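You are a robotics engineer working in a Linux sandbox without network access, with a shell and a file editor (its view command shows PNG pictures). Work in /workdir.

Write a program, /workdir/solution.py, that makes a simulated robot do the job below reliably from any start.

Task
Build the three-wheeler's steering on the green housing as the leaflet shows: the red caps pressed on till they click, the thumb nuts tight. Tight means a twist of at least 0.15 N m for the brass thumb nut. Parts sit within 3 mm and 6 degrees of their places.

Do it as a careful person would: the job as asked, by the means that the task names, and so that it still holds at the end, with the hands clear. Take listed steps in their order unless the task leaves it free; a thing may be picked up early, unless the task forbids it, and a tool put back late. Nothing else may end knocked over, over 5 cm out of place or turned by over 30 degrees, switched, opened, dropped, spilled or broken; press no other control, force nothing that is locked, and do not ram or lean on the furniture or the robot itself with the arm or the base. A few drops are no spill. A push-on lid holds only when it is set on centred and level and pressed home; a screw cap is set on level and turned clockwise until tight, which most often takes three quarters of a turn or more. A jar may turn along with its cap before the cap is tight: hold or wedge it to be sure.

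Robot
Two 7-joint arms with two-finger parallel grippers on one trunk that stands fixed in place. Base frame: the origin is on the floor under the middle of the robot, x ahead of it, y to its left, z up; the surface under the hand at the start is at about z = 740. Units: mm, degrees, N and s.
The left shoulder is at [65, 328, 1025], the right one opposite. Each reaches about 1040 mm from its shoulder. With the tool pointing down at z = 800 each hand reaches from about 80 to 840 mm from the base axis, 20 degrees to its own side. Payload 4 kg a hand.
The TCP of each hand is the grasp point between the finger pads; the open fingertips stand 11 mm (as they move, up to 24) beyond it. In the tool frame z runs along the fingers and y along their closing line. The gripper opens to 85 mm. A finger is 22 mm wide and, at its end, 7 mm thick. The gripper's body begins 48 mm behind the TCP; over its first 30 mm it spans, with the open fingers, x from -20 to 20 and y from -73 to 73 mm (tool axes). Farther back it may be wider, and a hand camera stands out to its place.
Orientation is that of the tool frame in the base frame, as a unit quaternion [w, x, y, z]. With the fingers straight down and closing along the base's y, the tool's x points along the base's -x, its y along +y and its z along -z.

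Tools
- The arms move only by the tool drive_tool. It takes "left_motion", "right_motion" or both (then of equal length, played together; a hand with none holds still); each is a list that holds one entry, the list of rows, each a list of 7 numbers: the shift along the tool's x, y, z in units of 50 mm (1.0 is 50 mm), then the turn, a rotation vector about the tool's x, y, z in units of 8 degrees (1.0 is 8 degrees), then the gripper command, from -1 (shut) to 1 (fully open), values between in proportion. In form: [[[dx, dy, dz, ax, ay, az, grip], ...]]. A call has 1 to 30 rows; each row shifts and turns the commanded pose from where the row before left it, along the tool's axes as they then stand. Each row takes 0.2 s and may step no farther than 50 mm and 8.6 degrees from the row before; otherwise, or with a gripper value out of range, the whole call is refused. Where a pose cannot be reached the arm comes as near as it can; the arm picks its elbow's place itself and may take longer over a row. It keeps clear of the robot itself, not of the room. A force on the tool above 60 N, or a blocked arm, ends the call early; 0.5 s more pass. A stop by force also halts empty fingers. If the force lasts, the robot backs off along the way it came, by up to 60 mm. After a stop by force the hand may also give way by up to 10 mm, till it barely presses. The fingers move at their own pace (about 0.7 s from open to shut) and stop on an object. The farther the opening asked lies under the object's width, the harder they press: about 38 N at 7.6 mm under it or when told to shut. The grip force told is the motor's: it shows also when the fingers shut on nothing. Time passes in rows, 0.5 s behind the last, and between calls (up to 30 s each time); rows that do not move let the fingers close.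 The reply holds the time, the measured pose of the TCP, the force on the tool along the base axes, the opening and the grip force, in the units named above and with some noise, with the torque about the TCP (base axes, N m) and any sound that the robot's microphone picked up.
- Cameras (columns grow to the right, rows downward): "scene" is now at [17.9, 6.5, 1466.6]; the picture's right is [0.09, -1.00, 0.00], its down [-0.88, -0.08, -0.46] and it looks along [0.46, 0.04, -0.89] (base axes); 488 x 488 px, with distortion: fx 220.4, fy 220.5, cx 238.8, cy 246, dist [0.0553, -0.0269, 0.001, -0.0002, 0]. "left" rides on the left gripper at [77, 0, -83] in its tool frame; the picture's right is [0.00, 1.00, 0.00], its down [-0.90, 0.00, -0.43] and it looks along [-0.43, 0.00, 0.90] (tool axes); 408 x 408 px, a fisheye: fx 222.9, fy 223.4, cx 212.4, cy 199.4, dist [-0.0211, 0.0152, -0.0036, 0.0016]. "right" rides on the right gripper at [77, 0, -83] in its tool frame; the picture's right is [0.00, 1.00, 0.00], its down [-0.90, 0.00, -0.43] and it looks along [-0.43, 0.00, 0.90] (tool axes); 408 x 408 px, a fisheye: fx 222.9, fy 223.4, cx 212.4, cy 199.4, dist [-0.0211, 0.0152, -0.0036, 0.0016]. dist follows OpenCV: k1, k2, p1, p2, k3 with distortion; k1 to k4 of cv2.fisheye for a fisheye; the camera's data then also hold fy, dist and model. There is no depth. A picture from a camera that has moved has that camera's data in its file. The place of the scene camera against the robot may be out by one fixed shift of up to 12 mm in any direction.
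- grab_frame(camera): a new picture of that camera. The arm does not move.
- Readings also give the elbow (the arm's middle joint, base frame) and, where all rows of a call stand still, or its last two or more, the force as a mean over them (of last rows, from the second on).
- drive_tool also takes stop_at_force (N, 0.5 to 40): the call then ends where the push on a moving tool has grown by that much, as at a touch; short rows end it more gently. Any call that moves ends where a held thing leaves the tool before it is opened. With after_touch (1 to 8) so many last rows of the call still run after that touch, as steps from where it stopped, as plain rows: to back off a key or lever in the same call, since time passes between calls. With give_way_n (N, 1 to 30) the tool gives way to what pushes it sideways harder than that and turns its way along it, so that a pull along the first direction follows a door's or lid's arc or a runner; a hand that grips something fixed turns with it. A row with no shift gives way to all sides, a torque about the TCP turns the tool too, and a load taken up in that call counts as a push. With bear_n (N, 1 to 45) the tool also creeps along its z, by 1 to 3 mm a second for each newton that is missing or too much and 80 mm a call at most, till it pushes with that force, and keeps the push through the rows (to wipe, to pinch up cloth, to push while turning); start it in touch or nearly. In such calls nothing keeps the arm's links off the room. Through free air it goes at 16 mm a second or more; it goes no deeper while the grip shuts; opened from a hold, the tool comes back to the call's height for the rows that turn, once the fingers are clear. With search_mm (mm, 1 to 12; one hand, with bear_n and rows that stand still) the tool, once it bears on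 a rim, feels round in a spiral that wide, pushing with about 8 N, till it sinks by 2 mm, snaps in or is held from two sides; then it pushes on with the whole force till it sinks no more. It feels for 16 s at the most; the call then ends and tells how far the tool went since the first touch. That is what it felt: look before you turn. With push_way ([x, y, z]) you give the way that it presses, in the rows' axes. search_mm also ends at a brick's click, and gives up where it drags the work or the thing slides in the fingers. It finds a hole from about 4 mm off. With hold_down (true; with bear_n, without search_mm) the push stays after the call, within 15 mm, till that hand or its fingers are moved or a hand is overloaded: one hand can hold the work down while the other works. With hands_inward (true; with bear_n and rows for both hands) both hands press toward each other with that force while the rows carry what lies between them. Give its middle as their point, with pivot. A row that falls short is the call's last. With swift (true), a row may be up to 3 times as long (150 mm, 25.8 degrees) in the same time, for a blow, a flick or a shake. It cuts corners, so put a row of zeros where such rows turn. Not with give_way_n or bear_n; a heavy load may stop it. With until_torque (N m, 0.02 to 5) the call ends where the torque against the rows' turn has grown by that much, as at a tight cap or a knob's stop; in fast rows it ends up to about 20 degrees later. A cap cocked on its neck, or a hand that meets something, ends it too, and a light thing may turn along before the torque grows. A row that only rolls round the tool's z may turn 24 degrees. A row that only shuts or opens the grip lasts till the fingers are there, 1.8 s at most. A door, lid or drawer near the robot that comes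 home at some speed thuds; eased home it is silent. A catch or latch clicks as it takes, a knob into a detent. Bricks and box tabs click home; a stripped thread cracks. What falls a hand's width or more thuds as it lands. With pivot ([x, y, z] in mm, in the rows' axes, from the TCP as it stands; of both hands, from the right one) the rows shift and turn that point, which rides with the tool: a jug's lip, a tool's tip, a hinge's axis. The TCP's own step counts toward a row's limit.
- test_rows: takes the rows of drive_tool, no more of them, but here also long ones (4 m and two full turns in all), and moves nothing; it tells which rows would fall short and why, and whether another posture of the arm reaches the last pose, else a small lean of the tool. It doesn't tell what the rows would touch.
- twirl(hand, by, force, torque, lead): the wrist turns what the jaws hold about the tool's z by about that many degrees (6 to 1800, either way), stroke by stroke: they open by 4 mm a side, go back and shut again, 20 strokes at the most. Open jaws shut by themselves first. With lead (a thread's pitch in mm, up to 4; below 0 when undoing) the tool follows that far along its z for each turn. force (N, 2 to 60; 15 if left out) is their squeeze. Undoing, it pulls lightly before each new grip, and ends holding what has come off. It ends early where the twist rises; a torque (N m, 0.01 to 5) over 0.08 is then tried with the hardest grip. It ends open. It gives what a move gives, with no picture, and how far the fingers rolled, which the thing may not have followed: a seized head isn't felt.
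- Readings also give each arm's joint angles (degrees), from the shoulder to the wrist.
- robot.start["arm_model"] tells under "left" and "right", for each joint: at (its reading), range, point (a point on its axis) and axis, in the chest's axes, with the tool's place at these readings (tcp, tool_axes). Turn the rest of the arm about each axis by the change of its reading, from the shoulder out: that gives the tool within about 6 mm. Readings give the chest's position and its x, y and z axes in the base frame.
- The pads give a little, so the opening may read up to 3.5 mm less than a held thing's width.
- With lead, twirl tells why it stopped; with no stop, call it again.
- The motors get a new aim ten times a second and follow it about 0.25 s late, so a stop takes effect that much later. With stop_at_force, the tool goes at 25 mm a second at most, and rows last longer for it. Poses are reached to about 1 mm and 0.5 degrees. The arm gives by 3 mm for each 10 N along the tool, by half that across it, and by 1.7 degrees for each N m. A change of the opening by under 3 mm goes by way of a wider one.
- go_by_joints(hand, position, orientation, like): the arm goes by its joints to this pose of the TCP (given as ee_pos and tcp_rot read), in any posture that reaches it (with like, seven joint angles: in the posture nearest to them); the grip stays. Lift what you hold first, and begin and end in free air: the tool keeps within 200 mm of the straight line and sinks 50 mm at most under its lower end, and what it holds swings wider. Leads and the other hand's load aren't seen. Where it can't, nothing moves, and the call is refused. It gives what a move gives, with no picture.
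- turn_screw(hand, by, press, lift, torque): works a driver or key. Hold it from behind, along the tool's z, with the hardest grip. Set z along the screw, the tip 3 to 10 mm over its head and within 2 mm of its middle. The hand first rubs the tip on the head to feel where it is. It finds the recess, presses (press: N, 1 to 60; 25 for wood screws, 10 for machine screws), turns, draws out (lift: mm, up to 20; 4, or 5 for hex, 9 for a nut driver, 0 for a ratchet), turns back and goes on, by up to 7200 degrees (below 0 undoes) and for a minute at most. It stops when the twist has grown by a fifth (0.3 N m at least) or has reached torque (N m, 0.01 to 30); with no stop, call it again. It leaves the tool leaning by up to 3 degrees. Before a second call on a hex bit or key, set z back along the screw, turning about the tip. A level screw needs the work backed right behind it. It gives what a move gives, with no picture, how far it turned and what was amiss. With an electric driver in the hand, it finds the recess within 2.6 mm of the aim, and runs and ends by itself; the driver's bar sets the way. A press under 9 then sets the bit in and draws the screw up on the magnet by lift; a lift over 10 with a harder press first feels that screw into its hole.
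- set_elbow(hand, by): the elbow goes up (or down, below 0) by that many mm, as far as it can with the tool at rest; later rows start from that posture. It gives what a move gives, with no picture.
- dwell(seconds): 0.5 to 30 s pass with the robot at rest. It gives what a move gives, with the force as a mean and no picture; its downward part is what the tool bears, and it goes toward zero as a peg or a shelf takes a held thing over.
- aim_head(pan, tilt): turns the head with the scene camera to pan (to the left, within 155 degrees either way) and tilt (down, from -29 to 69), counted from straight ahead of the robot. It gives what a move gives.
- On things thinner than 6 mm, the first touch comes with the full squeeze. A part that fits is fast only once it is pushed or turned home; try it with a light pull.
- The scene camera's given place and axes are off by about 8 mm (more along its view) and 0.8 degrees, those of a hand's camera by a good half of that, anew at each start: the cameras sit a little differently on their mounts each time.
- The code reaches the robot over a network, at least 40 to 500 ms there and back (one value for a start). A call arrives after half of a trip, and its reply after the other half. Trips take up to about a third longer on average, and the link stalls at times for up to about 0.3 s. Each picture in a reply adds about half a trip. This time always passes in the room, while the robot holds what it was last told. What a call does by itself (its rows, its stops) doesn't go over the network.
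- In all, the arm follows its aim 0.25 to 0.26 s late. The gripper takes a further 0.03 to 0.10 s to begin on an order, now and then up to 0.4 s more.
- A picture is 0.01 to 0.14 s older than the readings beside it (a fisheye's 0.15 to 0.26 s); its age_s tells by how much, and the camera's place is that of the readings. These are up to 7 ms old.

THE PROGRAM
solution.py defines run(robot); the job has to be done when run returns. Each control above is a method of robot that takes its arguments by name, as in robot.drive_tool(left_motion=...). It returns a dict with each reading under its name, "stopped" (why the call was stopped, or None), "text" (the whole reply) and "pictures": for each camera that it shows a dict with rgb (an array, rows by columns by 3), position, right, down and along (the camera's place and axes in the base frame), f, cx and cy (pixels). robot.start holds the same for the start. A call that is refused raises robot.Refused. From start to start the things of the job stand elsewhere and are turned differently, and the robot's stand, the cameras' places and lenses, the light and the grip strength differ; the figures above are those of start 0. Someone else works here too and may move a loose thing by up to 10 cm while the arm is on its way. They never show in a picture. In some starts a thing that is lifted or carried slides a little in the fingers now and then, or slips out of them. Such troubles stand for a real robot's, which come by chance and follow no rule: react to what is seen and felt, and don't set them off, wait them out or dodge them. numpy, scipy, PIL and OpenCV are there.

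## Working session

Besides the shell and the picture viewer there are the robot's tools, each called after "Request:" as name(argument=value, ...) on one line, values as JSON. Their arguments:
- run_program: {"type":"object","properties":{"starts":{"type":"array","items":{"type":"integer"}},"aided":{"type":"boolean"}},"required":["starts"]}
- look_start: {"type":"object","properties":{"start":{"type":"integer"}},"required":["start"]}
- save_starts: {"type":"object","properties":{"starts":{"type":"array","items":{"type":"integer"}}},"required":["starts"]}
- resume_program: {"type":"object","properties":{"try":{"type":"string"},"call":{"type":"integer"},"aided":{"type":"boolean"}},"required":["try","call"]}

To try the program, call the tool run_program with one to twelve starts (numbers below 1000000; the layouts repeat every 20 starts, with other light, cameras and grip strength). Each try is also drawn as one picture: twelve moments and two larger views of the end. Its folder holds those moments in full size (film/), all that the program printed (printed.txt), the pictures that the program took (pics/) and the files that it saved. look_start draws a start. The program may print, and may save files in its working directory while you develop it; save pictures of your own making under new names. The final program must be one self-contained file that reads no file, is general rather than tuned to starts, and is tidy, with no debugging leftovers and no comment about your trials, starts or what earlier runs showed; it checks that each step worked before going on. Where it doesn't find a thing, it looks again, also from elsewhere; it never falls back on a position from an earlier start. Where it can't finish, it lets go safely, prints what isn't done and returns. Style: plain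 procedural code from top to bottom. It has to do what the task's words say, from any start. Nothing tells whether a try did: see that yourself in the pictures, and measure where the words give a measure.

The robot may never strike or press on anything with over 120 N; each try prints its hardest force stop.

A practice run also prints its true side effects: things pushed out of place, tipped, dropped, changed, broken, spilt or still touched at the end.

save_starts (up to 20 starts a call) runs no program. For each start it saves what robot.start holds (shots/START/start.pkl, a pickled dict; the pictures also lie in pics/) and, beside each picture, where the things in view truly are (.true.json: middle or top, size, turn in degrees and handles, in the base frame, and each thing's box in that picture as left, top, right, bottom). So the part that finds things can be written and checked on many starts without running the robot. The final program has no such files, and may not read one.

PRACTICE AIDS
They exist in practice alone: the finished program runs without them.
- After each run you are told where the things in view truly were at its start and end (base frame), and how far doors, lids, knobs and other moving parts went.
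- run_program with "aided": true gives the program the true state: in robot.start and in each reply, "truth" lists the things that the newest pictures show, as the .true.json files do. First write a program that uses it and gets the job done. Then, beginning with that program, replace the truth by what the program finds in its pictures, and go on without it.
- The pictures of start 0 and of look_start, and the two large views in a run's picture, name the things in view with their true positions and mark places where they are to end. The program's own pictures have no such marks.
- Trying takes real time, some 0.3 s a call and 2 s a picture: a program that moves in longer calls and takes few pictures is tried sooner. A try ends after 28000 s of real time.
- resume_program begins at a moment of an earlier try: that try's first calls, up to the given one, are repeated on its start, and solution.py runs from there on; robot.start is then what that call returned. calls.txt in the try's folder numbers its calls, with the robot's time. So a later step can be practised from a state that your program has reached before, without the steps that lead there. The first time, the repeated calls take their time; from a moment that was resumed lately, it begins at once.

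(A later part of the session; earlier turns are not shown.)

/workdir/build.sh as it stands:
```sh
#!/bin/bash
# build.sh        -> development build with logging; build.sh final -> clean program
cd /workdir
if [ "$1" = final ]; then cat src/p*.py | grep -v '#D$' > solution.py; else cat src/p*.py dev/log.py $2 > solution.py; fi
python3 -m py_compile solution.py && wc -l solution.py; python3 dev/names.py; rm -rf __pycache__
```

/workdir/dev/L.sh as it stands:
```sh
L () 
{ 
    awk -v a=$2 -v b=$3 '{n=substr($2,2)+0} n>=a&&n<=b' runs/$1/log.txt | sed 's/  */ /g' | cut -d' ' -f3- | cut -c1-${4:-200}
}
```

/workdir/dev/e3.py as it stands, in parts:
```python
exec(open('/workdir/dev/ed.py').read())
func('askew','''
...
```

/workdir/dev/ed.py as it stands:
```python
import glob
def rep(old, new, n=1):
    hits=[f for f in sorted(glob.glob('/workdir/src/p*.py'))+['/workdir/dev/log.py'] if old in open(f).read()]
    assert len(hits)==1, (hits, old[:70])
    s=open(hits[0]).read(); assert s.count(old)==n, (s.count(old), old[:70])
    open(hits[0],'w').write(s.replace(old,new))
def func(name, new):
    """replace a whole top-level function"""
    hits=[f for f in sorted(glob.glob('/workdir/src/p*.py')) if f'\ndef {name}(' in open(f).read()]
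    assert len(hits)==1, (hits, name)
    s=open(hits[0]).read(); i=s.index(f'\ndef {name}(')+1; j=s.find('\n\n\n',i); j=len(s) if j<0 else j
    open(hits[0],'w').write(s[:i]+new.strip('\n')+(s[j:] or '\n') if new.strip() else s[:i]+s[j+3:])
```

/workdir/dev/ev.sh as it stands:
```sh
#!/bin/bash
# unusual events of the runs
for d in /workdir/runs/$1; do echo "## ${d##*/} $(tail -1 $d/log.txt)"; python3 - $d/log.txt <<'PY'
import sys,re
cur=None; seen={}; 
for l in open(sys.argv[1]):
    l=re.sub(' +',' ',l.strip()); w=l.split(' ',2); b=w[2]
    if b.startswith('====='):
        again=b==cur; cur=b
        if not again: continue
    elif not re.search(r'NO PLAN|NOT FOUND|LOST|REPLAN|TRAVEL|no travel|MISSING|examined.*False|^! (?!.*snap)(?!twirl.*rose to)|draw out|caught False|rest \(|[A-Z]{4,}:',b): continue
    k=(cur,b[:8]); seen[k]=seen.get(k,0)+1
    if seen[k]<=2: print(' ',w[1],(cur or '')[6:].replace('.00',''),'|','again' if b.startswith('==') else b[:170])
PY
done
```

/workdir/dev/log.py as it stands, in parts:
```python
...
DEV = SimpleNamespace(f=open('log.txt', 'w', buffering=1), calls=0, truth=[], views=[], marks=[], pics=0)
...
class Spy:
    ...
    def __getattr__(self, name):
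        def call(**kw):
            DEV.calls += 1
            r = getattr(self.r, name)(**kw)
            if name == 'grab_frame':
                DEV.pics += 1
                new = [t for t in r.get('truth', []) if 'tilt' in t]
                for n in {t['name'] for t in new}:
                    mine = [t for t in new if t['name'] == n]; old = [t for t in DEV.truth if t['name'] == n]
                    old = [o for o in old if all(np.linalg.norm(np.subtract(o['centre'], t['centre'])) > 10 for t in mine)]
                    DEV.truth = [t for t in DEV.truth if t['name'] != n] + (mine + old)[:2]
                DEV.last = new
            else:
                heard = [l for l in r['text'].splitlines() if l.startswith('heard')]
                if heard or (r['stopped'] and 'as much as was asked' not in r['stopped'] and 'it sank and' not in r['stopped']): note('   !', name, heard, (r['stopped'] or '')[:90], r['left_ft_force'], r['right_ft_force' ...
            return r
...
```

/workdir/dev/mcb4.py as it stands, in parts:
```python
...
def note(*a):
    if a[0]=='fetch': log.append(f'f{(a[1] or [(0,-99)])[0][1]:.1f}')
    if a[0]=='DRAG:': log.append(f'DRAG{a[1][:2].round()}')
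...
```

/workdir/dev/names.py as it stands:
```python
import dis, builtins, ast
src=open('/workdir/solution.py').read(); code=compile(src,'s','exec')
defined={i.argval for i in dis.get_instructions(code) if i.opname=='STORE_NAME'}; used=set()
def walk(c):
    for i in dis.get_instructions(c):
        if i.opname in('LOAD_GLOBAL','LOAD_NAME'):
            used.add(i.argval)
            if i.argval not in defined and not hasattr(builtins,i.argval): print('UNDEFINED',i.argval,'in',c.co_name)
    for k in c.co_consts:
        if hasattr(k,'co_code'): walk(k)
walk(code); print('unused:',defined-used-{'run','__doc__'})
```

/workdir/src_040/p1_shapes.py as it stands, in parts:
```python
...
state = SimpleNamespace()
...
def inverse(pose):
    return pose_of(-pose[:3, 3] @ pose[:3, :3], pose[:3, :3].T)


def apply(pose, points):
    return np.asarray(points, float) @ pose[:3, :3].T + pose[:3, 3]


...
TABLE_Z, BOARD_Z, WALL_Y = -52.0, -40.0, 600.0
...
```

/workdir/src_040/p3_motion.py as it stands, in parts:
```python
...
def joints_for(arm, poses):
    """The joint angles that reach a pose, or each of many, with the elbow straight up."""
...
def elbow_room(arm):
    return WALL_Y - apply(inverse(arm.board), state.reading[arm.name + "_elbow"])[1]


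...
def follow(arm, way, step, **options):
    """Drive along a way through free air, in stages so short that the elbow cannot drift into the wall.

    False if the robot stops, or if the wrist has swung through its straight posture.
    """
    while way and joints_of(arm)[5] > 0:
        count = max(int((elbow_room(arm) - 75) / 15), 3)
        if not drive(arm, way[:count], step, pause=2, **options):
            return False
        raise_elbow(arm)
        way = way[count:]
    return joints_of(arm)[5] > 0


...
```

Request:
run_program(starts=[196,198,199,200,202,204,205,209,210,212,213,224])

```text
start 196: the program ran to its end; ended at 1739 s after 695 calls; force stops 0; side effects: none; picture: runs/040_start196/film.png
truly, at the start (base frame, mm): white nylon bush middle [516.0, 231.0, 762.0], turned -90.0 degrees; pink wheel knuckle middle [626.0, 383.0, 782.0], turned -161.0 degrees; yellow return block middle [442.0, 185.0, 748.0], turned 87.0 degrees; white nylon bush middle [516.0, -159.0, 762.0], turned -90.0 degrees; pink wheel knuckle middle [607.0, -187.0, 782.0], turned -95.0 degrees; yellow return block middle [652.0, -26.0, 760.0], turned -165.0 degrees; silver track rod middle [672.0, 192.0, 770.0], turned -16.0 degrees; blue clamp plate middle [726.0, -69.0, 766.0], turned -90.0 degrees; orange reflector middle [442.0, 10.0, 743.0], turned 44.0 degrees; red push-on cap middle [516.0, 291.0, 766.0], turned 90.0 degrees; brass thumb nut middle [516.0, 351.0, 766.0], turned 90.0 degrees; red push-on cap middle [516.0, -219.0, 766.0], turned 90.0 degrees; brass thumb nut middle [516.0, -279.0, 766.0], turned 90.0 degrees; green steering housing middle [587.0, 36.0, 811.0], turned -90.0 degrees; steering board middle [616.0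, 36.0, 776.0], turned -90.0 degrees
truly, at the end (base frame, mm): pink wheel knuckle middle [581.0, 129.0, 807.0], turned -89.0 degrees; yellow return block middle [536.0, 54.0, 800.0], turned 91.0 degrees; pink wheel knuckle middle [584.0, -56.0, 807.0], turned -89.0 degrees; yellow return block middle [537.0, 18.0, 800.0], turned 91.0 degrees; silver track rod middle [536.0, 36.0, 813.0], turned -89.0 degrees; blue clamp plate middle [586.0, 36.0, 825.0], turned -89.0 degrees; orange reflector middle [509.0, 35.0, 806.0], turned -89.0 degrees; red push-on cap middle [535.0, 104.0, 821.0], turned 103.0 degrees; brass thumb nut middle [586.0, 68.0, 835.0], turned 69.0 degrees; red push-on cap middle [537.0, -33.0, 821.0], turned 175.0 degrees; brass thumb nut middle [586.0, 4.0, 835.0], turned 56.0 degrees; green steering housing middle [588.0, 36.0, 811.0], turned -89.0 degrees; red towel middle [425.0, -709.0, 759.0], its own corners [[329.0, -760.0, 758.0], [354.0, -628.0, 743.0], [364.0, -631.0, 758.0], [449.0, -780.0, 781.0]], 29% lying open
The steering is built.

start 198: the program ran to its end; ended at 1630 s after 633 calls; force stops 0; side effects: none; picture: runs/040_start198/film.png
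truly, at the start (base frame, mm): white nylon bush middle [516.0, 181.0, 762.0], turned -90.0 degrees; pink wheel knuckle middle [785.0, 396.0, 773.0], turned 84.0 degrees; yellow return block middle [488.0, -102.0, 760.0], turned -176.0 degrees; white nylon bush middle [516.0, -209.0, 762.0], turned -90.0 degrees; pink wheel knuckle middle [614.0, -285.0, 782.0], turned 175.0 degrees; yellow return block middle [662.0, -200.0, 760.0], turned 167.0 degrees; silver track rod middle [724.0, 61.0, 772.0], turned 91.0 degrees; blue clamp plate middle [726.0, -119.0, 766.0], turned -90.0 degrees; orange reflector middle [549.0, -131.0, 766.0], turned 127.0 degrees; red push-on cap middle [516.0, 241.0, 766.0], turned 90.0 degrees; brass thumb nut middle [516.0, 301.0, 766.0], turned 90.0 degrees; red push-on cap middle [516.0, -269.0, 766.0], turned 90.0 degrees; brass thumb nut middle [516.0, -329.0, 766.0], turned 90.0 degrees; green steering housing middle [588.0, -14.0, 811.0], turned -90.0 degrees; steering board middle [616.0, -14.0, 776.0], turned -90.0 degrees
truly, at the end (base frame, mm): pink wheel knuckle middle [582.0, 78.0, 807.0], turned -90.0 degrees; yellow return block middle [536.0, 4.0, 800.0], turned 90.0 degrees; pink wheel knuckle middle [583.0, -107.0, 807.0], turned -89.0 degrees; yellow return block middle [537.0, -32.0, 800.0], turned -90.0 degrees; silver track rod middle [536.0, -15.0, 813.0], turned 90.0 degrees; blue clamp plate middle [586.0, -15.0, 825.0], turned -90.0 degrees; orange reflector middle [509.0, -15.0, 806.0], turned 91.0 degrees; red push-on cap middle [536.0, 54.0, 821.0], turned 114.0 degrees; brass thumb nut middle [586.0, 18.0, 835.0], turned 51.0 degrees; red push-on cap middle [536.0, -84.0, 821.0], turned 166.0 degrees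; brass thumb nut middle [586.0, -46.0, 835.0], turned 64.0 degrees
The steering is built.

start 199: the program ran to its end; ended at 1700 s after 746 calls; force stops 0; side effects: none; picture: runs/040_start199/film.png
truly, at the start (base frame, mm): white nylon bush middle [516.0, 231.0, 762.0], turned -90.0 degrees; pink wheel knuckle middle [664.0, 485.0, 770.0], turned -41.0 degrees; yellow return block middle [484.0, 186.0, 760.0], turned -88.0 degrees; white nylon bush middle [516.0, -159.0, 762.0], turned -90.0 degrees; pink wheel knuckle middle [803.0, -341.0, 772.0], turned 109.0 degrees; yellow return block middle [527.0, -366.0, 748.0], turned -124.0 degrees; silver track rod middle [726.0, 141.0, 772.0], turned -90.0 degrees; blue clamp plate middle [726.0, -69.0, 766.0], turned -90.0 degrees; orange reflector middle [417.0, -243.0, 754.0], turned 70.0 degrees; red push-on cap middle [516.0, 291.0, 766.0], turned 90.0 degrees; brass thumb nut middle [516.0, 351.0, 766.0], turned 90.0 degrees; red push-on cap middle [516.0, -219.0, 766.0], turned 90.0 degrees; brass thumb nut middle [516.0, -279.0, 766.0], turned 90.0 degrees; green steering housing middle [588.0, 36.0, 811.0], turned -90.0 degrees; steering board middle [616.0, 36.0, 776.0], turned -90.0 degrees; steering leaflet middle [880.0, 11.0, 873.0], turned -90.0 degrees
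truly, at the end (base frame, mm): pink wheel knuckle middle [581.0, 128.0, 807.0], turned -89.0 degrees; yellow return block middle [536.0, 54.0, 800.0], turned -90.0 degrees; pink wheel knuckle middle [583.0, -57.0, 807.0], turned -89.0 degrees; yellow return block middle [536.0, 17.0, 800.0], turned -89.0 degrees; silver track rod middle [536.0, 35.0, 813.0], turned -90.0 degrees; blue clamp plate middle [585.0, 36.0, 825.0], turned -90.0 degrees; orange reflector middle [509.0, 35.0, 806.0], turned 91.0 degrees; red push-on cap middle [535.0, 104.0, 821.0], turned 105.0 degrees; brass thumb nut middle [586.0, 68.0, 835.0], turned 74.0 degrees; red push-on cap middle [537.0, -33.0, 821.0], turned 163.0 degrees; brass thumb nut middle [586.0, 4.0, 835.0], turned 48.0 degrees; green steering housing middle [587.0, 36.0, 811.0], turned -89.0 degrees; red towel middle [425.0, -709.0, 759.0], its own corners [[329.0, -760.0, 758.0], [354.0, -628.0, 743.0], [364.0, -631.0, 758.0], [449.0, -781.0, 781.0]], 29% lying open
The steering is built.

start 200: the program ran to its end; ended at 1785 s after 753 calls; force stops 0; side effects: none; picture: runs/040_start200/film.png
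truly, at the start (base frame, mm): white nylon bush middle [566.0, 331.0, 762.0], turned -90.0 degrees; pink wheel knuckle middle [792.0, 595.0, 770.0], turned -103.0 degrees; yellow return block middle [847.0, 374.0, 748.0], turned -150.0 degrees; white nylon bush middle [566.0, -59.0, 762.0], turned -90.0 degrees; pink wheel knuckle middle [496.0, -316.0, 772.0], turned 120.0 degrees; yellow return block middle [709.0, 6.0, 760.0], turned 58.0 degrees; silver track rod middle [683.0, 276.0, 769.0], turned -13.0 degrees; blue clamp plate middle [776.0, 31.0, 766.0], turned -90.0 degrees; orange reflector middle [725.0, 72.0, 766.0], turned -179.0 degrees; red push-on cap middle [566.0, 391.0, 766.0], turned 90.0 degrees; brass thumb nut middle [566.0, 451.0, 766.0], turned 90.0 degrees; red push-on cap middle [566.0, -119.0, 766.0], turned 90.0 degrees; brass thumb nut middle [566.0, -179.0, 766.0], turned 90.0 degrees; green steering housing middle [638.0, 136.0, 811.0], turned -90.0 degrees; steering board middle [666.0, 136.0, 776.0], turned -90.0 degrees
truly, at the end (base frame, mm): pink wheel knuckle middle [632.0, 228.0, 807.0], turned -90.0 degrees; yellow return block middle [585.0, 154.0, 800.0], turned -90.0 degrees; pink wheel knuckle middle [633.0, 43.0, 807.0], turned -89.0 degrees; yellow return block middle [586.0, 117.0, 800.0], turned 90.0 degrees; silver track rod middle [586.0, 135.0, 813.0], turned 90.0 degrees; blue clamp plate middle [636.0, 135.0, 825.0], turned -89.0 degrees; orange reflector middle [559.0, 135.0, 806.0], turned 90.0 degrees; red push-on cap middle [585.0, 204.0, 821.0], turned 91.0 degrees; brass thumb nut middle [636.0, 168.0, 835.0], turned 66.0 degrees; red push-on cap middle [586.0, 67.0, 821.0], turned 145.0 degrees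; brass thumb nut middle [636.0, 104.0, 835.0], turned 81.0 degrees; red towel middle [475.0, -609.0, 759.0], its own corners [[379.0, -660.0, 758.0], [404.0, -528.0, 743.0], [414.0, -531.0, 758.0], [499.0, -681.0, 781.0]], 29% lying open; green steering housing middle [637.0, 136.0, 811.0], turned -90.0 degrees
The steering is built.

start 202: the program ran to its end; ended at 1526 s after 647 calls; force stops 0; side effects: none; picture: runs/040_start202/film.png
truly, at the start (base frame, mm): white nylon bush middle [566.0, 231.0, 762.0], turned -90.0 degrees; pink wheel knuckle middle [796.0, 519.0, 769.0], turned -2.0 degrees; yellow return block middle [524.0, 124.0, 760.0], turned -66.0 degrees; white nylon bush middle [566.0, -159.0, 762.0], turned -90.0 degrees; pink wheel knuckle middle [693.0, -306.0, 782.0], turned -7.0 degrees; yellow return block middle [628.0, -281.0, 760.0], turned -90.0 degrees; silver track rod middle [621.0, 457.0, 750.0], turned -18.0 degrees; blue clamp plate middle [776.0, -69.0, 766.0], turned -90.0 degrees; orange reflector middle [470.0, -15.0, 754.0], turned -178.0 degrees; red push-on cap middle [566.0, 291.0, 766.0], turned 90.0 degrees; brass thumb nut middle [566.0, 351.0, 766.0], turned 90.0 degrees; red push-on cap middle [566.0, -219.0, 766.0], turned 90.0 degrees; brass thumb nut middle [566.0, -279.0, 766.0], turned 90.0 degrees; green steering housing middle [638.0, 36.0, 811.0], turned -90.0 degrees
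truly, at the end (base frame, mm): pink wheel knuckle middle [633.0, 129.0, 807.0], turned -91.0 degrees; yellow return block middle [586.0, 55.0, 800.0], turned -90.0 degrees; pink wheel knuckle middle [632.0, -56.0, 807.0], turned -90.0 degrees; yellow return block middle [586.0, 19.0, 800.0], turned 90.0 degrees; silver track rod middle [586.0, 37.0, 813.0], turned -90.0 degrees; blue clamp plate middle [636.0, 37.0, 825.0], turned -90.0 degrees; orange reflector middle [558.0, 37.0, 806.0], turned -90.0 degrees; red push-on cap middle [586.0, 106.0, 821.0], turned 110.0 degrees; brass thumb nut middle [636.0, 69.0, 835.0], turned 67.0 degrees; red push-on cap middle [586.0, -32.0, 821.0], turned 156.0 degrees; brass thumb nut middle [636.0, 5.0, 835.0], turned 58.0 degrees
The steering is built.

start 204: the program ran to its end; ended at 1877 s after 801 calls; force stops 0; side effects: none; picture: runs/040_start204/film.png
truly, at the start (base frame, mm): white nylon bush middle [516.0, 281.0, 762.0], turned -90.0 degrees; pink wheel knuckle middle [830.0, 401.0, 770.0], turned -12.0 degrees; yellow return block middle [558.0, 461.0, 760.0], turned 40.0 degrees; white nylon bush middle [516.0, -109.0, 762.0], turned -90.0 degrees; pink wheel knuckle middle [622.0, -276.0, 782.0], turned 131.0 degrees; yellow return block middle [468.0, -148.0, 760.0], turned -31.0 degrees; silver track rod middle [577.0, 264.0, 769.0], turned -106.0 degrees; blue clamp plate middle [726.0, -19.0, 766.0], turned -90.0 degrees; orange reflector middle [609.0, -71.0, 766.0], turned -171.0 degrees; red push-on cap middle [516.0, 341.0, 766.0], turned 90.0 degrees; brass thumb nut middle [516.0, 401.0, 766.0], turned 90.0 degrees; red push-on cap middle [516.0, -169.0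, 766.0], turned 90.0 degrees; brass thumb nut middle [516.0, -229.0, 766.0], turned 90.0 degrees; green steering housing middle [588.0, 86.0, 811.0], turned -90.0 degrees; steering board middle [616.0, 86.0, 776.0], turned -90.0 degrees
truly, at the end (base frame, mm): pink wheel knuckle middle [582.0, 179.0, 807.0], turned -90.0 degrees; yellow return block middle [535.0, 104.0, 800.0], turned -90.0 degrees; pink wheel knuckle middle [583.0, -6.0, 807.0], turned -89.0 degrees; yellow return block middle [536.0, 67.0, 800.0], turned 90.0 degrees; silver track rod middle [536.0, 86.0, 813.0], turned 90.0 degrees; blue clamp plate middle [586.0, 87.0, 825.0], turned -90.0 degrees; orange reflector middle [508.0, 86.0, 806.0], turned -90.0 degrees; red push-on cap middle [536.0, 154.0, 821.0], turned 99.0 degrees; brass thumb nut middle [586.0, 118.0, 835.0], turned -19.0 degrees; red push-on cap middle [536.0, 17.0, 821.0], turned 152.0 degrees; brass thumb nut middle [586.0, 54.0, 835.0], turned 71.0 degrees; green steering housing middle [587.0, 86.0, 811.0], turned -90.0 degrees; red towel middle [425.0, -659.0, 759.0], its own corners [[329.0, -710.0, 758.0], [354.0, -578.0, 743.0], [364.0, -581.0, 758.0], [449.0, -731.0, 781.0]], 29% lying open; steering board middle [616.0, 86.0, 776.0], turned -90.0 degrees
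The steering is built.

start 205: the program ran to its end; ended at 1895 s after 715 calls; force stops 0; side effects: none; picture: runs/040_start205/film.png
truly, at the start (base frame, mm): white nylon bush middle [516.0, 231.0, 762.0], turned -90.0 degrees; pink wheel knuckle middle [701.0, 502.0, 770.0], turned 65.0 degrees; yellow return block middle [478.0, 195.0, 760.0], turned 24.0 degrees; white nylon bush middle [516.0, -159.0, 762.0], turned -90.0 degrees; pink wheel knuckle middle [881.0, -200.0, 777.0], turned 90.0 degrees; yellow return block middle [664.0, 147.0, 760.0], turned -102.0 degrees; silver track rod middle [655.0, 252.0, 769.0], turned 2.0 degrees; blue clamp plate middle [726.0, -69.0, 766.0], turned -90.0 degrees; orange reflector middle [658.0, -14.0, 766.0], turned -85.0 degrees; red push-on cap middle [516.0, 291.0, 766.0], turned 90.0 degrees; brass thumb nut middle [516.0, 351.0, 766.0], turned 90.0 degrees; red push-on cap middle [516.0, -219.0, 766.0], turned 90.0 degrees; brass thumb nut middle [516.0, -279.0, 766.0], turned 90.0 degrees; green steering housing middle [588.0, 36.0, 811.0], turned -90.0 degrees; steering board middle [616.0, 36.0, 776.0], turned -90.0 degrees
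truly, at the end (base frame, mm): pink wheel knuckle middle [583.0, 128.0, 807.0], turned -91.0 degrees; yellow return block middle [536.0, 55.0, 800.0], turned 90.0 degrees; pink wheel knuckle middle [582.0, -56.0, 807.0], turned -90.0 degrees; yellow return block middle [536.0, 18.0, 800.0], turned -90.0 degrees; silver track rod middle [536.0, 37.0, 813.0], turned -90.0 degrees; blue clamp plate middle [586.0, 35.0, 825.0], turned -90.0 degrees; orange reflector middle [508.0, 37.0, 806.0], turned -90.0 degrees; red push-on cap middle [537.0, 105.0, 821.0], turned 97.0 degrees; brass thumb nut middle [586.0, 68.0, 835.0], turned 39.0 degrees; red push-on cap middle [535.0, -32.0, 821.0], turned 167.0 degrees; brass thumb nut middle [586.0, 4.0, 835.0], turned 68.0 degrees; green steering housing middle [588.0, 36.0, 811.0], turned -90.0 degrees; red towel middle [425.0, -709.0, 759.0], its own corners [[329.0, -760.0, 758.0], [354.0, -628.0, 743.0], [364.0, -631.0, 758.0], [449.0, -781.0, 781.0]], 29% lying open
The steering is built.

start 209: the program ran to its end; ended at 1634 s after 636 calls; force stops 0; side effects: none; picture: runs/040_start209/film.png
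truly, at the start (base frame, mm): white nylon bush middle [516.0, 131.0, 762.0], turned -90.0 degrees; pink wheel knuckle middle [574.0, 444.0, 770.0], turned -13.0 degrees; yellow return block middle [449.0, 195.0, 748.0], turned -7.0 degrees; white nylon bush middle [516.0, -259.0, 762.0], turned -90.0 degrees; pink wheel knuckle middle [727.0, -389.0, 782.0], turned -168.0 degrees; yellow return block middle [565.0, -233.0, 760.0], turned 47.0 degrees; silver track rod middle [658.0, 139.0, 769.0], turned 166.0 degrees; blue clamp plate middle [726.0, -169.0, 766.0], turned -90.0 degrees; orange reflector middle [648.0, -142.0, 766.0], turned 71.0 degrees; red push-on cap middle [516.0, 191.0, 766.0], turned 90.0 degrees; brass thumb nut middle [516.0, 251.0, 766.0], turned 90.0 degrees; red push-on cap middle [516.0, -319.0, 766.0], turned 90.0 degrees; brass thumb nut middle [516.0, -379.0, 766.0], turned 90.0 degrees; green steering housing middle [588.0, -64.0, 811.0], turned -90.0 degrees; steering board middle [616.0, -64.0, 776.0], turned -90.0 degrees
truly, at the end (base frame, mm): pink wheel knuckle middle [583.0, 29.0, 807.0], turned -91.0 degrees; yellow return block middle [537.0, -45.0, 800.0], turned -91.0 degrees; pink wheel knuckle middle [582.0, -156.0, 807.0], turned -90.0 degrees; yellow return block middle [535.0, -82.0, 800.0], turned 89.0 degrees; silver track rod middle [536.0, -63.0, 813.0], turned 89.0 degrees; blue clamp plate middle [586.0, -64.0, 825.0], turned 89.0 degrees; orange reflector middle [509.0, -63.0, 806.0], turned 89.0 degrees; red push-on cap middle [537.0, 5.0, 821.0], turned 117.0 degrees; brass thumb nut middle [586.0, -32.0, 835.0], turned 72.0 degrees; red push-on cap middle [535.0, -132.0, 821.0], turned 165.0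 degrees; brass thumb nut middle [586.0, -96.0, 835.0], turned 71.0 degrees; green steering housing middle [588.0, -64.0, 811.0], turned -91.0 degrees
The steering is built.

start 210: the program ran to its end; ended at 1858 s after 813 calls; force stops 0; side effects: none; picture: runs/040_start210/film.png
truly, at the start (base frame, mm): white nylon bush middle [516.0, 231.0, 762.0], turned -90.0 degrees; pink wheel knuckle middle [457.0, 245.0, 777.0], turned -2.0 degrees; yellow return block middle [635.0, 147.0, 760.0], turned 95.0 degrees; white nylon bush middle [516.0, -159.0, 762.0], turned -90.0 degrees; pink wheel knuckle middle [835.0, -224.0, 770.0], turned -5.0 degrees; yellow return block middle [452.0, -12.0, 748.0], turned 79.0 degrees; silver track rod middle [708.0, 219.0, 770.0], turned -84.0 degrees; blue clamp plate middle [726.0, -69.0, 766.0], turned -90.0 degrees; orange reflector middle [668.0, 80.0, 766.0], turned -14.0 degrees; red push-on cap middle [516.0, 291.0, 766.0], turned 90.0 degrees; brass thumb nut middle [516.0, 351.0, 766.0], turned 90.0 degrees; red push-on cap middle [516.0, -219.0, 766.0], turned 90.0 degrees; brass thumb nut middle [516.0, -279.0, 766.0], turned 90.0 degrees; green steering housing middle [588.0, 36.0, 811.0], turned -90.0 degrees; steering board middle [616.0, 36.0, 776.0], turned -90.0 degrees
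truly, at the end (base frame, mm): pink wheel knuckle middle [583.0, 129.0, 807.0], turned -91.0 degrees; yellow return block middle [537.0, 54.0, 800.0], turned 89.0 degrees; pink wheel knuckle middle [582.0, -56.0, 807.0], turned -90.0 degrees; yellow return block middle [536.0, 18.0, 800.0], turned 89.0 degrees; silver track rod middle [536.0, 36.0, 813.0], turned -91.0 degrees; blue clamp plate middle [586.0, 36.0, 825.0], turned -90.0 degrees; orange reflector middle [509.0, 36.0, 806.0], turned 89.0 degrees; red push-on cap middle [537.0, 105.0, 821.0], turned 110.0 degrees; brass thumb nut middle [586.0, 68.0, 835.0], turned -137.0 degrees; red push-on cap middle [535.0, -32.0, 821.0], turned -169.0 degrees; brass thumb nut middle [586.0, 4.0, 835.0], turned 74.0 degrees; green steering housing middle [587.0, 36.0, 811.0], turned -91.0 degrees; red towel middle [425.0, -709.0, 759.0], its own corners [[329.0, -760.0, 758.0], [354.0, -628.0, 743.0], [364.0, -631.0, 758.0], [449.0, -781.0, 781.0]], 29% lying open
The steering is built.

start 212: the program ran to its end; ended at 2198 s after 825 calls; force stops 0; side effects: none; picture: runs/040_start212/film.png
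truly, at the start (base frame, mm): white nylon bush middle [516.0, 181.0, 762.0], turned -90.0 degrees; pink wheel knuckle middle [616.0, 159.0, 782.0], turned -57.0 degrees; yellow return block middle [509.0, 357.0, 760.0], turned 4.0 degrees; white nylon bush middle [516.0, -209.0, 762.0], turned -90.0 degrees; pink wheel knuckle middle [881.0, -252.0, 770.0], turned -32.0 degrees; yellow return block middle [678.0, -94.0, 760.0], turned -179.0 degrees; silver track rod middle [689.0, 339.0, 769.0], turned -124.0 degrees; blue clamp plate middle [726.0, -119.0, 766.0], turned -90.0 degrees; orange reflector middle [611.0, -320.0, 766.0], turned 178.0 degrees; red push-on cap middle [516.0, 241.0, 766.0], turned 90.0 degrees; brass thumb nut middle [516.0, 301.0, 766.0], turned 90.0 degrees; red push-on cap middle [516.0, -269.0, 766.0], turned 90.0 degrees; brass thumb nut middle [516.0, -329.0, 766.0], turned 90.0 degrees; green steering housing middle [588.0, -14.0, 811.0], turned -90.0 degrees; steering board middle [616.0, -14.0, 776.0], turned -90.0 degrees
truly, at the end (base frame, mm): pink wheel knuckle middle [584.0, 79.0, 807.0], turned -91.0 degrees; yellow return block middle [536.0, 5.0, 800.0], turned -91.0 degrees; pink wheel knuckle middle [581.0, -106.0, 807.0], turned -91.0 degrees; yellow return block middle [535.0, -31.0, 800.0], turned -91.0 degrees; silver track rod middle [536.0, -13.0, 813.0], turned -90.0 degrees; blue clamp plate middle [587.0, -13.0, 825.0], turned -91.0 degrees; orange reflector middle [508.0, -13.0, 806.0], turned 89.0 degrees; red push-on cap middle [537.0, 56.0, 821.0], turned 116.0 degrees; brass thumb nut middle [586.0, 18.0, 835.0], turned 61.0 degrees; red push-on cap middle [535.0, -82.0, 821.0], turned 149.0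 degrees; brass thumb nut middle [586.0, -46.0, 835.0], turned 79.0 degrees
The steering is built.

start 213: the program ran to its end; ended at 1879 s after 667 calls; force stops 0; side effects: none; picture: runs/040_start213/film.png
truly, at the start (base frame, mm): white nylon bush middle [566.0, 281.0, 762.0], turned -90.0 degrees; pink wheel knuckle middle [749.0, 411.0, 801.0], turned -26.0 degrees; yellow return block middle [611.0, -22.0, 760.0], turned -83.0 degrees; white nylon bush middle [566.0, -109.0, 762.0], turned -90.0 degrees; pink wheel knuckle middle [669.0, -368.0, 772.0], turned -99.0 degrees; yellow return block middle [502.0, -35.0, 748.0], turned -120.0 degrees; silver track rod middle [604.0, 271.0, 769.0], turned 92.0 degrees; blue clamp plate middle [776.0, -19.0, 766.0], turned -90.0 degrees; orange reflector middle [473.0, -115.0, 754.0], turned -74.0 degrees; red push-on cap middle [566.0, 341.0, 766.0], turned 90.0 degrees; brass thumb nut middle [566.0, 401.0, 766.0], turned 90.0 degrees; red push-on cap middle [566.0, -169.0, 766.0], turned 90.0 degrees; brass thumb nut middle [566.0, -229.0, 766.0], turned 90.0 degrees; green steering housing middle [638.0, 86.0, 811.0], turned -90.0 degrees; steering board middle [666.0, 86.0, 776.0], turned -90.0 degrees
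truly, at the end (base frame, mm): pink wheel knuckle middle [633.0, 179.0, 807.0], turned -90.0 degrees; yellow return block middle [586.0, 105.0, 800.0], turned 89.0 degrees; pink wheel knuckle middle [632.0, -6.0, 807.0], turned -90.0 degrees; yellow return block middle [586.0, 68.0, 800.0], turned -91.0 degrees; silver track rod middle [586.0, 86.0, 813.0], turned 89.0 degrees; blue clamp plate middle [636.0, 86.0, 825.0], turned -91.0 degrees; orange reflector middle [558.0, 86.0, 806.0], turned -90.0 degrees; red push-on cap middle [587.0, 155.0, 821.0], turned 95.0 degrees; brass thumb nut middle [636.0, 118.0, 835.0], turned 73.0 degrees; red push-on cap middle [585.0, 17.0, 821.0], turned 171.0 degrees; brass thumb nut middle [636.0, 54.0, 835.0], turned 84.0 degrees; red towel middle [475.0, -659.0, 759.0], its own corners [[379.0, -710.0, 758.0], [404.0, -578.0, 743.0], [414.0, -581.0, 758.0], [499.0, -731.0, 781.0]], 29% lying open; green steering housing middle [638.0, 86.0, 811.0], turned -91.0 degrees
The steering is built.

start 224: the program ran to its end; ended at 2243 s after 882 calls; force stops 0; side effects: none; picture: runs/040_start224/film.png
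truly, at the start (base frame, mm): white nylon bush middle [516.0, 281.0, 762.0], turned -90.0 degrees; pink wheel knuckle middle [830.0, 401.0, 770.0], turned -12.0 degrees; yellow return block middle [558.0, 461.0, 760.0], turned 40.0 degrees; white nylon bush middle [516.0, -109.0, 762.0], turned -90.0 degrees; pink wheel knuckle middle [622.0, -276.0, 782.0], turned 131.0 degrees; yellow return block middle [468.0, -148.0, 760.0], turned -31.0 degrees; silver track rod middle [577.0, 264.0, 769.0], turned -106.0 degrees; blue clamp plate middle [726.0, -19.0, 766.0], turned -90.0 degrees; orange reflector middle [609.0, -71.0, 766.0], turned -171.0 degrees; red push-on cap middle [516.0, 341.0, 766.0], turned 90.0 degrees; brass thumb nut middle [516.0, 401.0, 766.0], turned 90.0 degrees; red push-on cap middle [516.0, -169.0, 766.0], turned 90.0 degrees; brass thumb nut middle [516.0, -229.0, 766.0], turned 90.0 degrees; green steering housing middle [588.0, 86.0, 811.0], turned -90.0 degrees; steering board middle [616.0, 86.0, 776.0], turned -90.0 degrees
truly, at the end (base frame, mm): pink wheel knuckle middle [581.0, 178.0, 807.0], turned -89.0 degrees; yellow return block middle [536.0, 103.0, 800.0], turned -89.0 degrees; pink wheel knuckle middle [584.0, -7.0, 807.0], turned -88.0 degrees; yellow return block middle [537.0, 67.0, 800.0], turned 91.0 degrees; silver track rod middle [536.0, 84.0, 812.0], turned 91.0 degrees; blue clamp plate middle [587.0, 85.0, 825.0], turned -90.0 degrees; orange reflector middle [509.0, 85.0, 806.0], turned -89.0 degrees; red push-on cap middle [535.0, 153.0, 821.0], turned 92.0 degrees; brass thumb nut middle [586.0, 118.0, 835.0], turned 47.0 degrees; red push-on cap middle [537.0, 16.0, 821.0], turned 166.0 degrees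; brass thumb nut middle [587.0, 54.0, 835.0], turned 51.0 degrees; green steering housing middle [588.0, 86.0, 811.0], turned -89.0 degrees; red towel middle [425.0, -659.0, 759.0], its own corners [[329.0, -710.0, 758.0], [354.0, -578.0, 743.0], [364.0, -581.0, 758.0], [449.0, -731.0, 781.0]], 29% lying open; steering board middle [616.0, 86.0, 776.0], turned -90.0 degrees
The steering is built.
```

```bash
cd /workdir; dev/ev.sh '040*' | grep -v "| again\|MOVE\|HOUSING: 0.7\|TRAVEL FAILED" | cut -c1-130; for s in 204 210; do grep "twirled\|! twirl" runs/040_start$s/log.txt | cut -c1-150; done
```

```text
## 040_start196  1738.9 #695 END cpu 63.68
  #73 reflector 0 | REPLAN True (16.39 False)
## 040_start198  1629.8 #633 END cpu 56.52
  #132 block -18 | examined block [ 75.9 -186. -33.8] False
  #142 block -18 | SEARCH: right overview [(np.float64(0.8), array([ 105.5, -236.4, -32.6]))]
## 040_start199  1699.9 #746 END cpu 62.41
  #309 knuckle 68 | REPLAN False (4.79 False)
  #422 knuckle -68 | SLID: [ 0. -0. -4.4 -0.2 -0.7 -0.1]
  #449 knuckle -68 | DOUBT: knuckle True
## 040_start200  1785.2 #753 END cpu 70.71
## 040_start202  1526.4 #647 END cpu 58.92
  #264 knuckle 68 | REPLAN False (0.29 True)
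## 040_start204  1876.5 #801 END cpu 66.45
  #234 knuckle 68 | CLEAR: rod
  #285 knuckle 68 | REPLAN False (4.71 False)
  #576 nut 32 | ! drive_tool [] stopped in row 8 (left hand): the held thing left the tool; the commanded pose is now the [1.1, -2
  #576 nut 32 | LOST
  #618 nut 32 | ! drive_tool [] stopped in row 25 (left hand): the held thing left the tool; the commanded pose is now the [-1.0, 
  #618 nut 32 | LOST
## 040_start205  1894.3 #715 END cpu 64.09
  #65 reflector 0 | draw out [ -0. -10. 0.]
  #331 knuckle -68 | draw out [ -0. -35. 0.]
  #335 knuckle -68 | TIGHT: 7.04 [ 280.3 -300.7 48.6] [-223. -340.4 24. ]
  #363 knuckle -68 | REPLAN False (0.78 True)
  #364 knuckle -68 | ! drive_tool ['heard: thud'] stopped in row 11 (right hand): the held thing left the tool; the commanded pose
  #364 knuckle -68 | LOST
## 040_start209  1633.9 #636 END cpu 52.18
## 040_start210  1858.2 #813 END cpu 79.59
  #301 knuckle 68 | SLID: [ 1.3 -0.1 -4.8 -0. -2. -0.1]
  #340 knuckle -68 | draw out [-5. -8.7 0. ]
  #372 knuckle -68 | REPLAN False (5.35 False)
  #442 rod 0 | ! drive_tool [] stopped in row 8 (left hand): the held thing left the tool; the commanded pose is now the [-0.6, -2
  #442 rod 0 | LOST
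  #641 nut 32 | ! drive_tool ['heard: thud'] stopped in row 13 (left hand): the held thing left the tool; the commanded pose is no
  #641 nut 32 | LOST
  #686 nut 32 | ! drive_tool [] stopped in row 22 (left hand): the arm was blocked (upper arm on something outside); the c [0.4, 0
  #690 nut 32 | LOST
## 040_start212  2197.9 #825 END cpu 84.85
  #303 knuckle -68 | draw out [-17.5 -30.3 0. ]
  #307 knuckle -68 | REPLAN False (15.30 False)
  #366 knuckle -68 | ! drive_tool [] stopped in row 24 (right hand): the held thing left the tool; the commanded pose is now th [0
  #366 knuckle -68 | LOST
  #420 knuckle -68 | REPLAN False (5.12 False)
  #742 nut -32 | REPLAN False (0.00 True)
  #751 nut -32 | ! drive_tool [] stopped in row 3 (right hand): the held thing left the tool; the commanded pose is now the [-0.1,
  #751 nut -32 | LOST
## 040_start213  1878.8 #667 END cpu 57.10
  #252 knuckle 68 | CLEAR: rod
  #472 cap 68 | ASTRAY: [ 0.4 0.6 -9. 0. 0.2 0. ] 10 [ -31.6 38.1 27. 87. -25.9 55.1 -126.3] time: 1109.2
## 040_start224  2242.6 #882 END cpu 85.38
  #70 reflector 0 | SLID: [ 0. -0.1 -5.5 -0.1 -0.8 -0.1]
  #244 knuckle 68 | CLEAR: rod
  #290 knuckle 68 | REPLAN False (4.74 False)
  #337 knuckle 68 | ASTRAY: [-5.2 1.8 -8.3 1.1 1.4 -1. ] 20 [ -32.5 35.7 29.1 89.7 -25.1 56.5 -124.2] time: 741.6
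  #406 rod 0 | REPLAN False (0.16 True)
  #626 rod 0 | SLID: [-2.2 1. -5.8 1.5 2.7 -1. ]
 1455.3 #722 twirled [-0.7 -0.3 22.2] 980.00
 1532.3 #728 twirled [-0.6 -1.1 20.8] 900.00
 1539.3 #736    ! twirl [] the twist at the wrist rose to the torque asked for [0.0, 0.4, -0.4] [0.0, -1.0, -0.6]
 1579.1 #736 twirled [-0.4 -1.4 22.1] 317.00
 1711.9 #774 twirled [-0.9 -0.1 22.5] 860.00
 1791.5 #783 twirled [-0.4 -0.4 22.7] 900.00
 1799.0 #791    ! twirl [] the twist at the wrist rose to the torque asked for [-0.2, 0.2, -0.2] [0.3, -0.5, 0.3]
 1851.2 #791 twirled [-0.9  0.1 21.9] 446.00
 1427.9 #728 twirled [-1.3 -0.7 21.9] 800.00
 1506.0 #737 twirled [ 0.1 -0.8 20.8] 900.00
 1511.3 #743    ! twirl [] the twist at the wrist rose to the torque asked for [0.0, 0.5, 0.1] [0.7, 0.2, -0.1]
 1564.5 #743 twirled [-0.1 -0.2 23.7] 497.00
 1700.5 #791 twirled [ 0.4 -0.7 21.6] 860.00
 1776.4 #796 twirled [ 0.6 -0.6 22.5] 900.00
 1781.9 #803    ! twirl [] the twist at the wrist rose to the torque asked for [-0.4, -0.3, -0.1] [-0.1, -0.2, 0.0]
 1834.1 #803 twirled [-0.1 -0.2 23.9] 445.00
```

```bash
cd /workdir && source dev/L.sh; L 040_start210 640 712 210 | grep -v "housing\|recheck"; grep -c "was blocked" runs/0[34]*/log.txt | grep -v ":0"; grep -h "tuck" runs/03[035]*/log.txt runs/040*/log.txt | grep "tuck " | awk '{print int($4)}' | sort -n | tr '\n' ' '
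```

```text
#640 hold 0.94 31.00 [-0.4 -0.1 -0.1 -0. -0.4 -0. ] slid 0.93 30.67 [-0. -0.1 -0.5 -0.1 -0. -0.1]
#641 ! drive_tool ['heard: thud'] stopped in row 13 (left hand): the held thing left the tool; the commanded pose is now the [-0.5, -2.3, -0.5] [1.0, -0.8, -0.1]
#641 TRAVEL FAILED [ 0. 32.7 86.3] [ 0. 0. -1.] 166.02 2.52 [ -5.1 35.2 -10.1 81.1 6.2 64. -13.3] [-26.5 45.6 -0. 69.2 0.2 64.8 -26.4]
#641 LOST
#658 examined nut [-50.3 296.2 -35.3] True
#658 examined nut [-13.3 191.5 5. ] True
#664 knuckle 0.76 [-0.2 -0.5 0.1 -1.4 -0.2 0.1]
#664 knuckle 0.44 [-1.2 -0.2 -1.2 -0.9 0. 0.5]
#664 ? nut [-50.5 296.8 -33.7] tilt 180 [-0. 0. -1.]
#664 ===== nut 32.00
#670 examined nut [-50.5 296.8 -35.7] True
#670 ? nut [-50.4 296.5 -33.7] tilt 180 [-0. 0. -1.]
#670 MOVE left 24 plain cost 16.67 stand 0 tool [ 0. 0.7 -0.7] rest ([-175. 202.1 -36.8] [1. 0. 0.])
#674 elbow 13.20 506.62
#683 gripped 23.70 24 [-0.7 3.5 -1.2]
#685 hold 0.89 24.31 [ 0. -0.1 -0. -0. 0.1 0. ] slid 0.90 24.89 [ 0.6 -0.1 -0.7 -0. 0.7 -0. ]
#686 ! drive_tool [] stopped in row 22 (left hand): the arm was blocked (upper arm on something outside); the c [0.4, 0.0, -0.6] [1.1, 0.4, -0.2]
#686 TRAVEL FAILED [-174.9 221. -0. ] [-0. -0.7 -0.7] 3.48 1.77 [ 45.4 53.1 -35. 117.9 -24.5 34.7 -48.6] [ 22.5 46.4 0. 119.8 -56.6 51.6 -16.4]
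#690 LOST
#692 ===== nut 32.00
#698 examined nut [-175.7 200.5 -11.3] True
#698 ? nut [-182.6 206.4 -45.7] tilt 0 [-0. -0. 1.]
#698 MOVE left 24 plain cost 1.46 stand 0 tool [-0. 0. -1.] rest None
#709 gripped 24.80 24 [-0.3 -0.2 1. ]
#711 hold 0.89 29.06 [-0.1 -0.1 -0.1 0. -1. -0. ] slid 0.89 28.64 [ 0.1 -0.1 -0.3 0. -1.6 -0.1]
runs/040_start210/log.txt:1
86 87 90 91 92 96 97 105 106 112 113 114 116 118 120 123 123 129 134 134 
```

```bash
cd /workdir && python3 - <<'E'
exec(open('dev/ed.py').read())
rep('''    """Drive along a way through free air, in stages so short that the elbow cannot drift into the wall.
''','''    """Drive along a way through free air, in stages so short that the elbow cannot swing or drift into the wall.
''')
rep('''        count = max(int((elbow_room(arm) - 75) / 15), 3)
''','''        sideways = arm.links[0] * np.prod(np.sin(np.radians(joints_for(arm, np.array([arm.aim, *way]))[:2])), axis=0)
        nearer = np.maximum.accumulate(sideways - sideways[0]) + 15 * np.arange(len(sideways))
        count = max(np.sum(nearer[1:] < elbow_room(arm) - 90), 2)
''')
rep('''            if name == 'grab_frame':
                DEV.pics += 1''','''            if getattr(state, 'cloth', None) is not None and 'left_elbow' in r and state.arms[1].board[0, 3] > 100:
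                room = WALL_Y - apply(inverse(state.arms[1].board), r['left_elbow'])[1]
                if room < 125: note('wallroom', room, name)
            if name == 'grab_frame':
                DEV.pics += 1''')
E
./build.sh && mkdir -p src_041 && cp src/* src_041/; awk 'length>120' src/*.py | grep -v '#D$' | wc -l
```

```text
2295 solution.py
unused: {'copy', 'os'}
0
```

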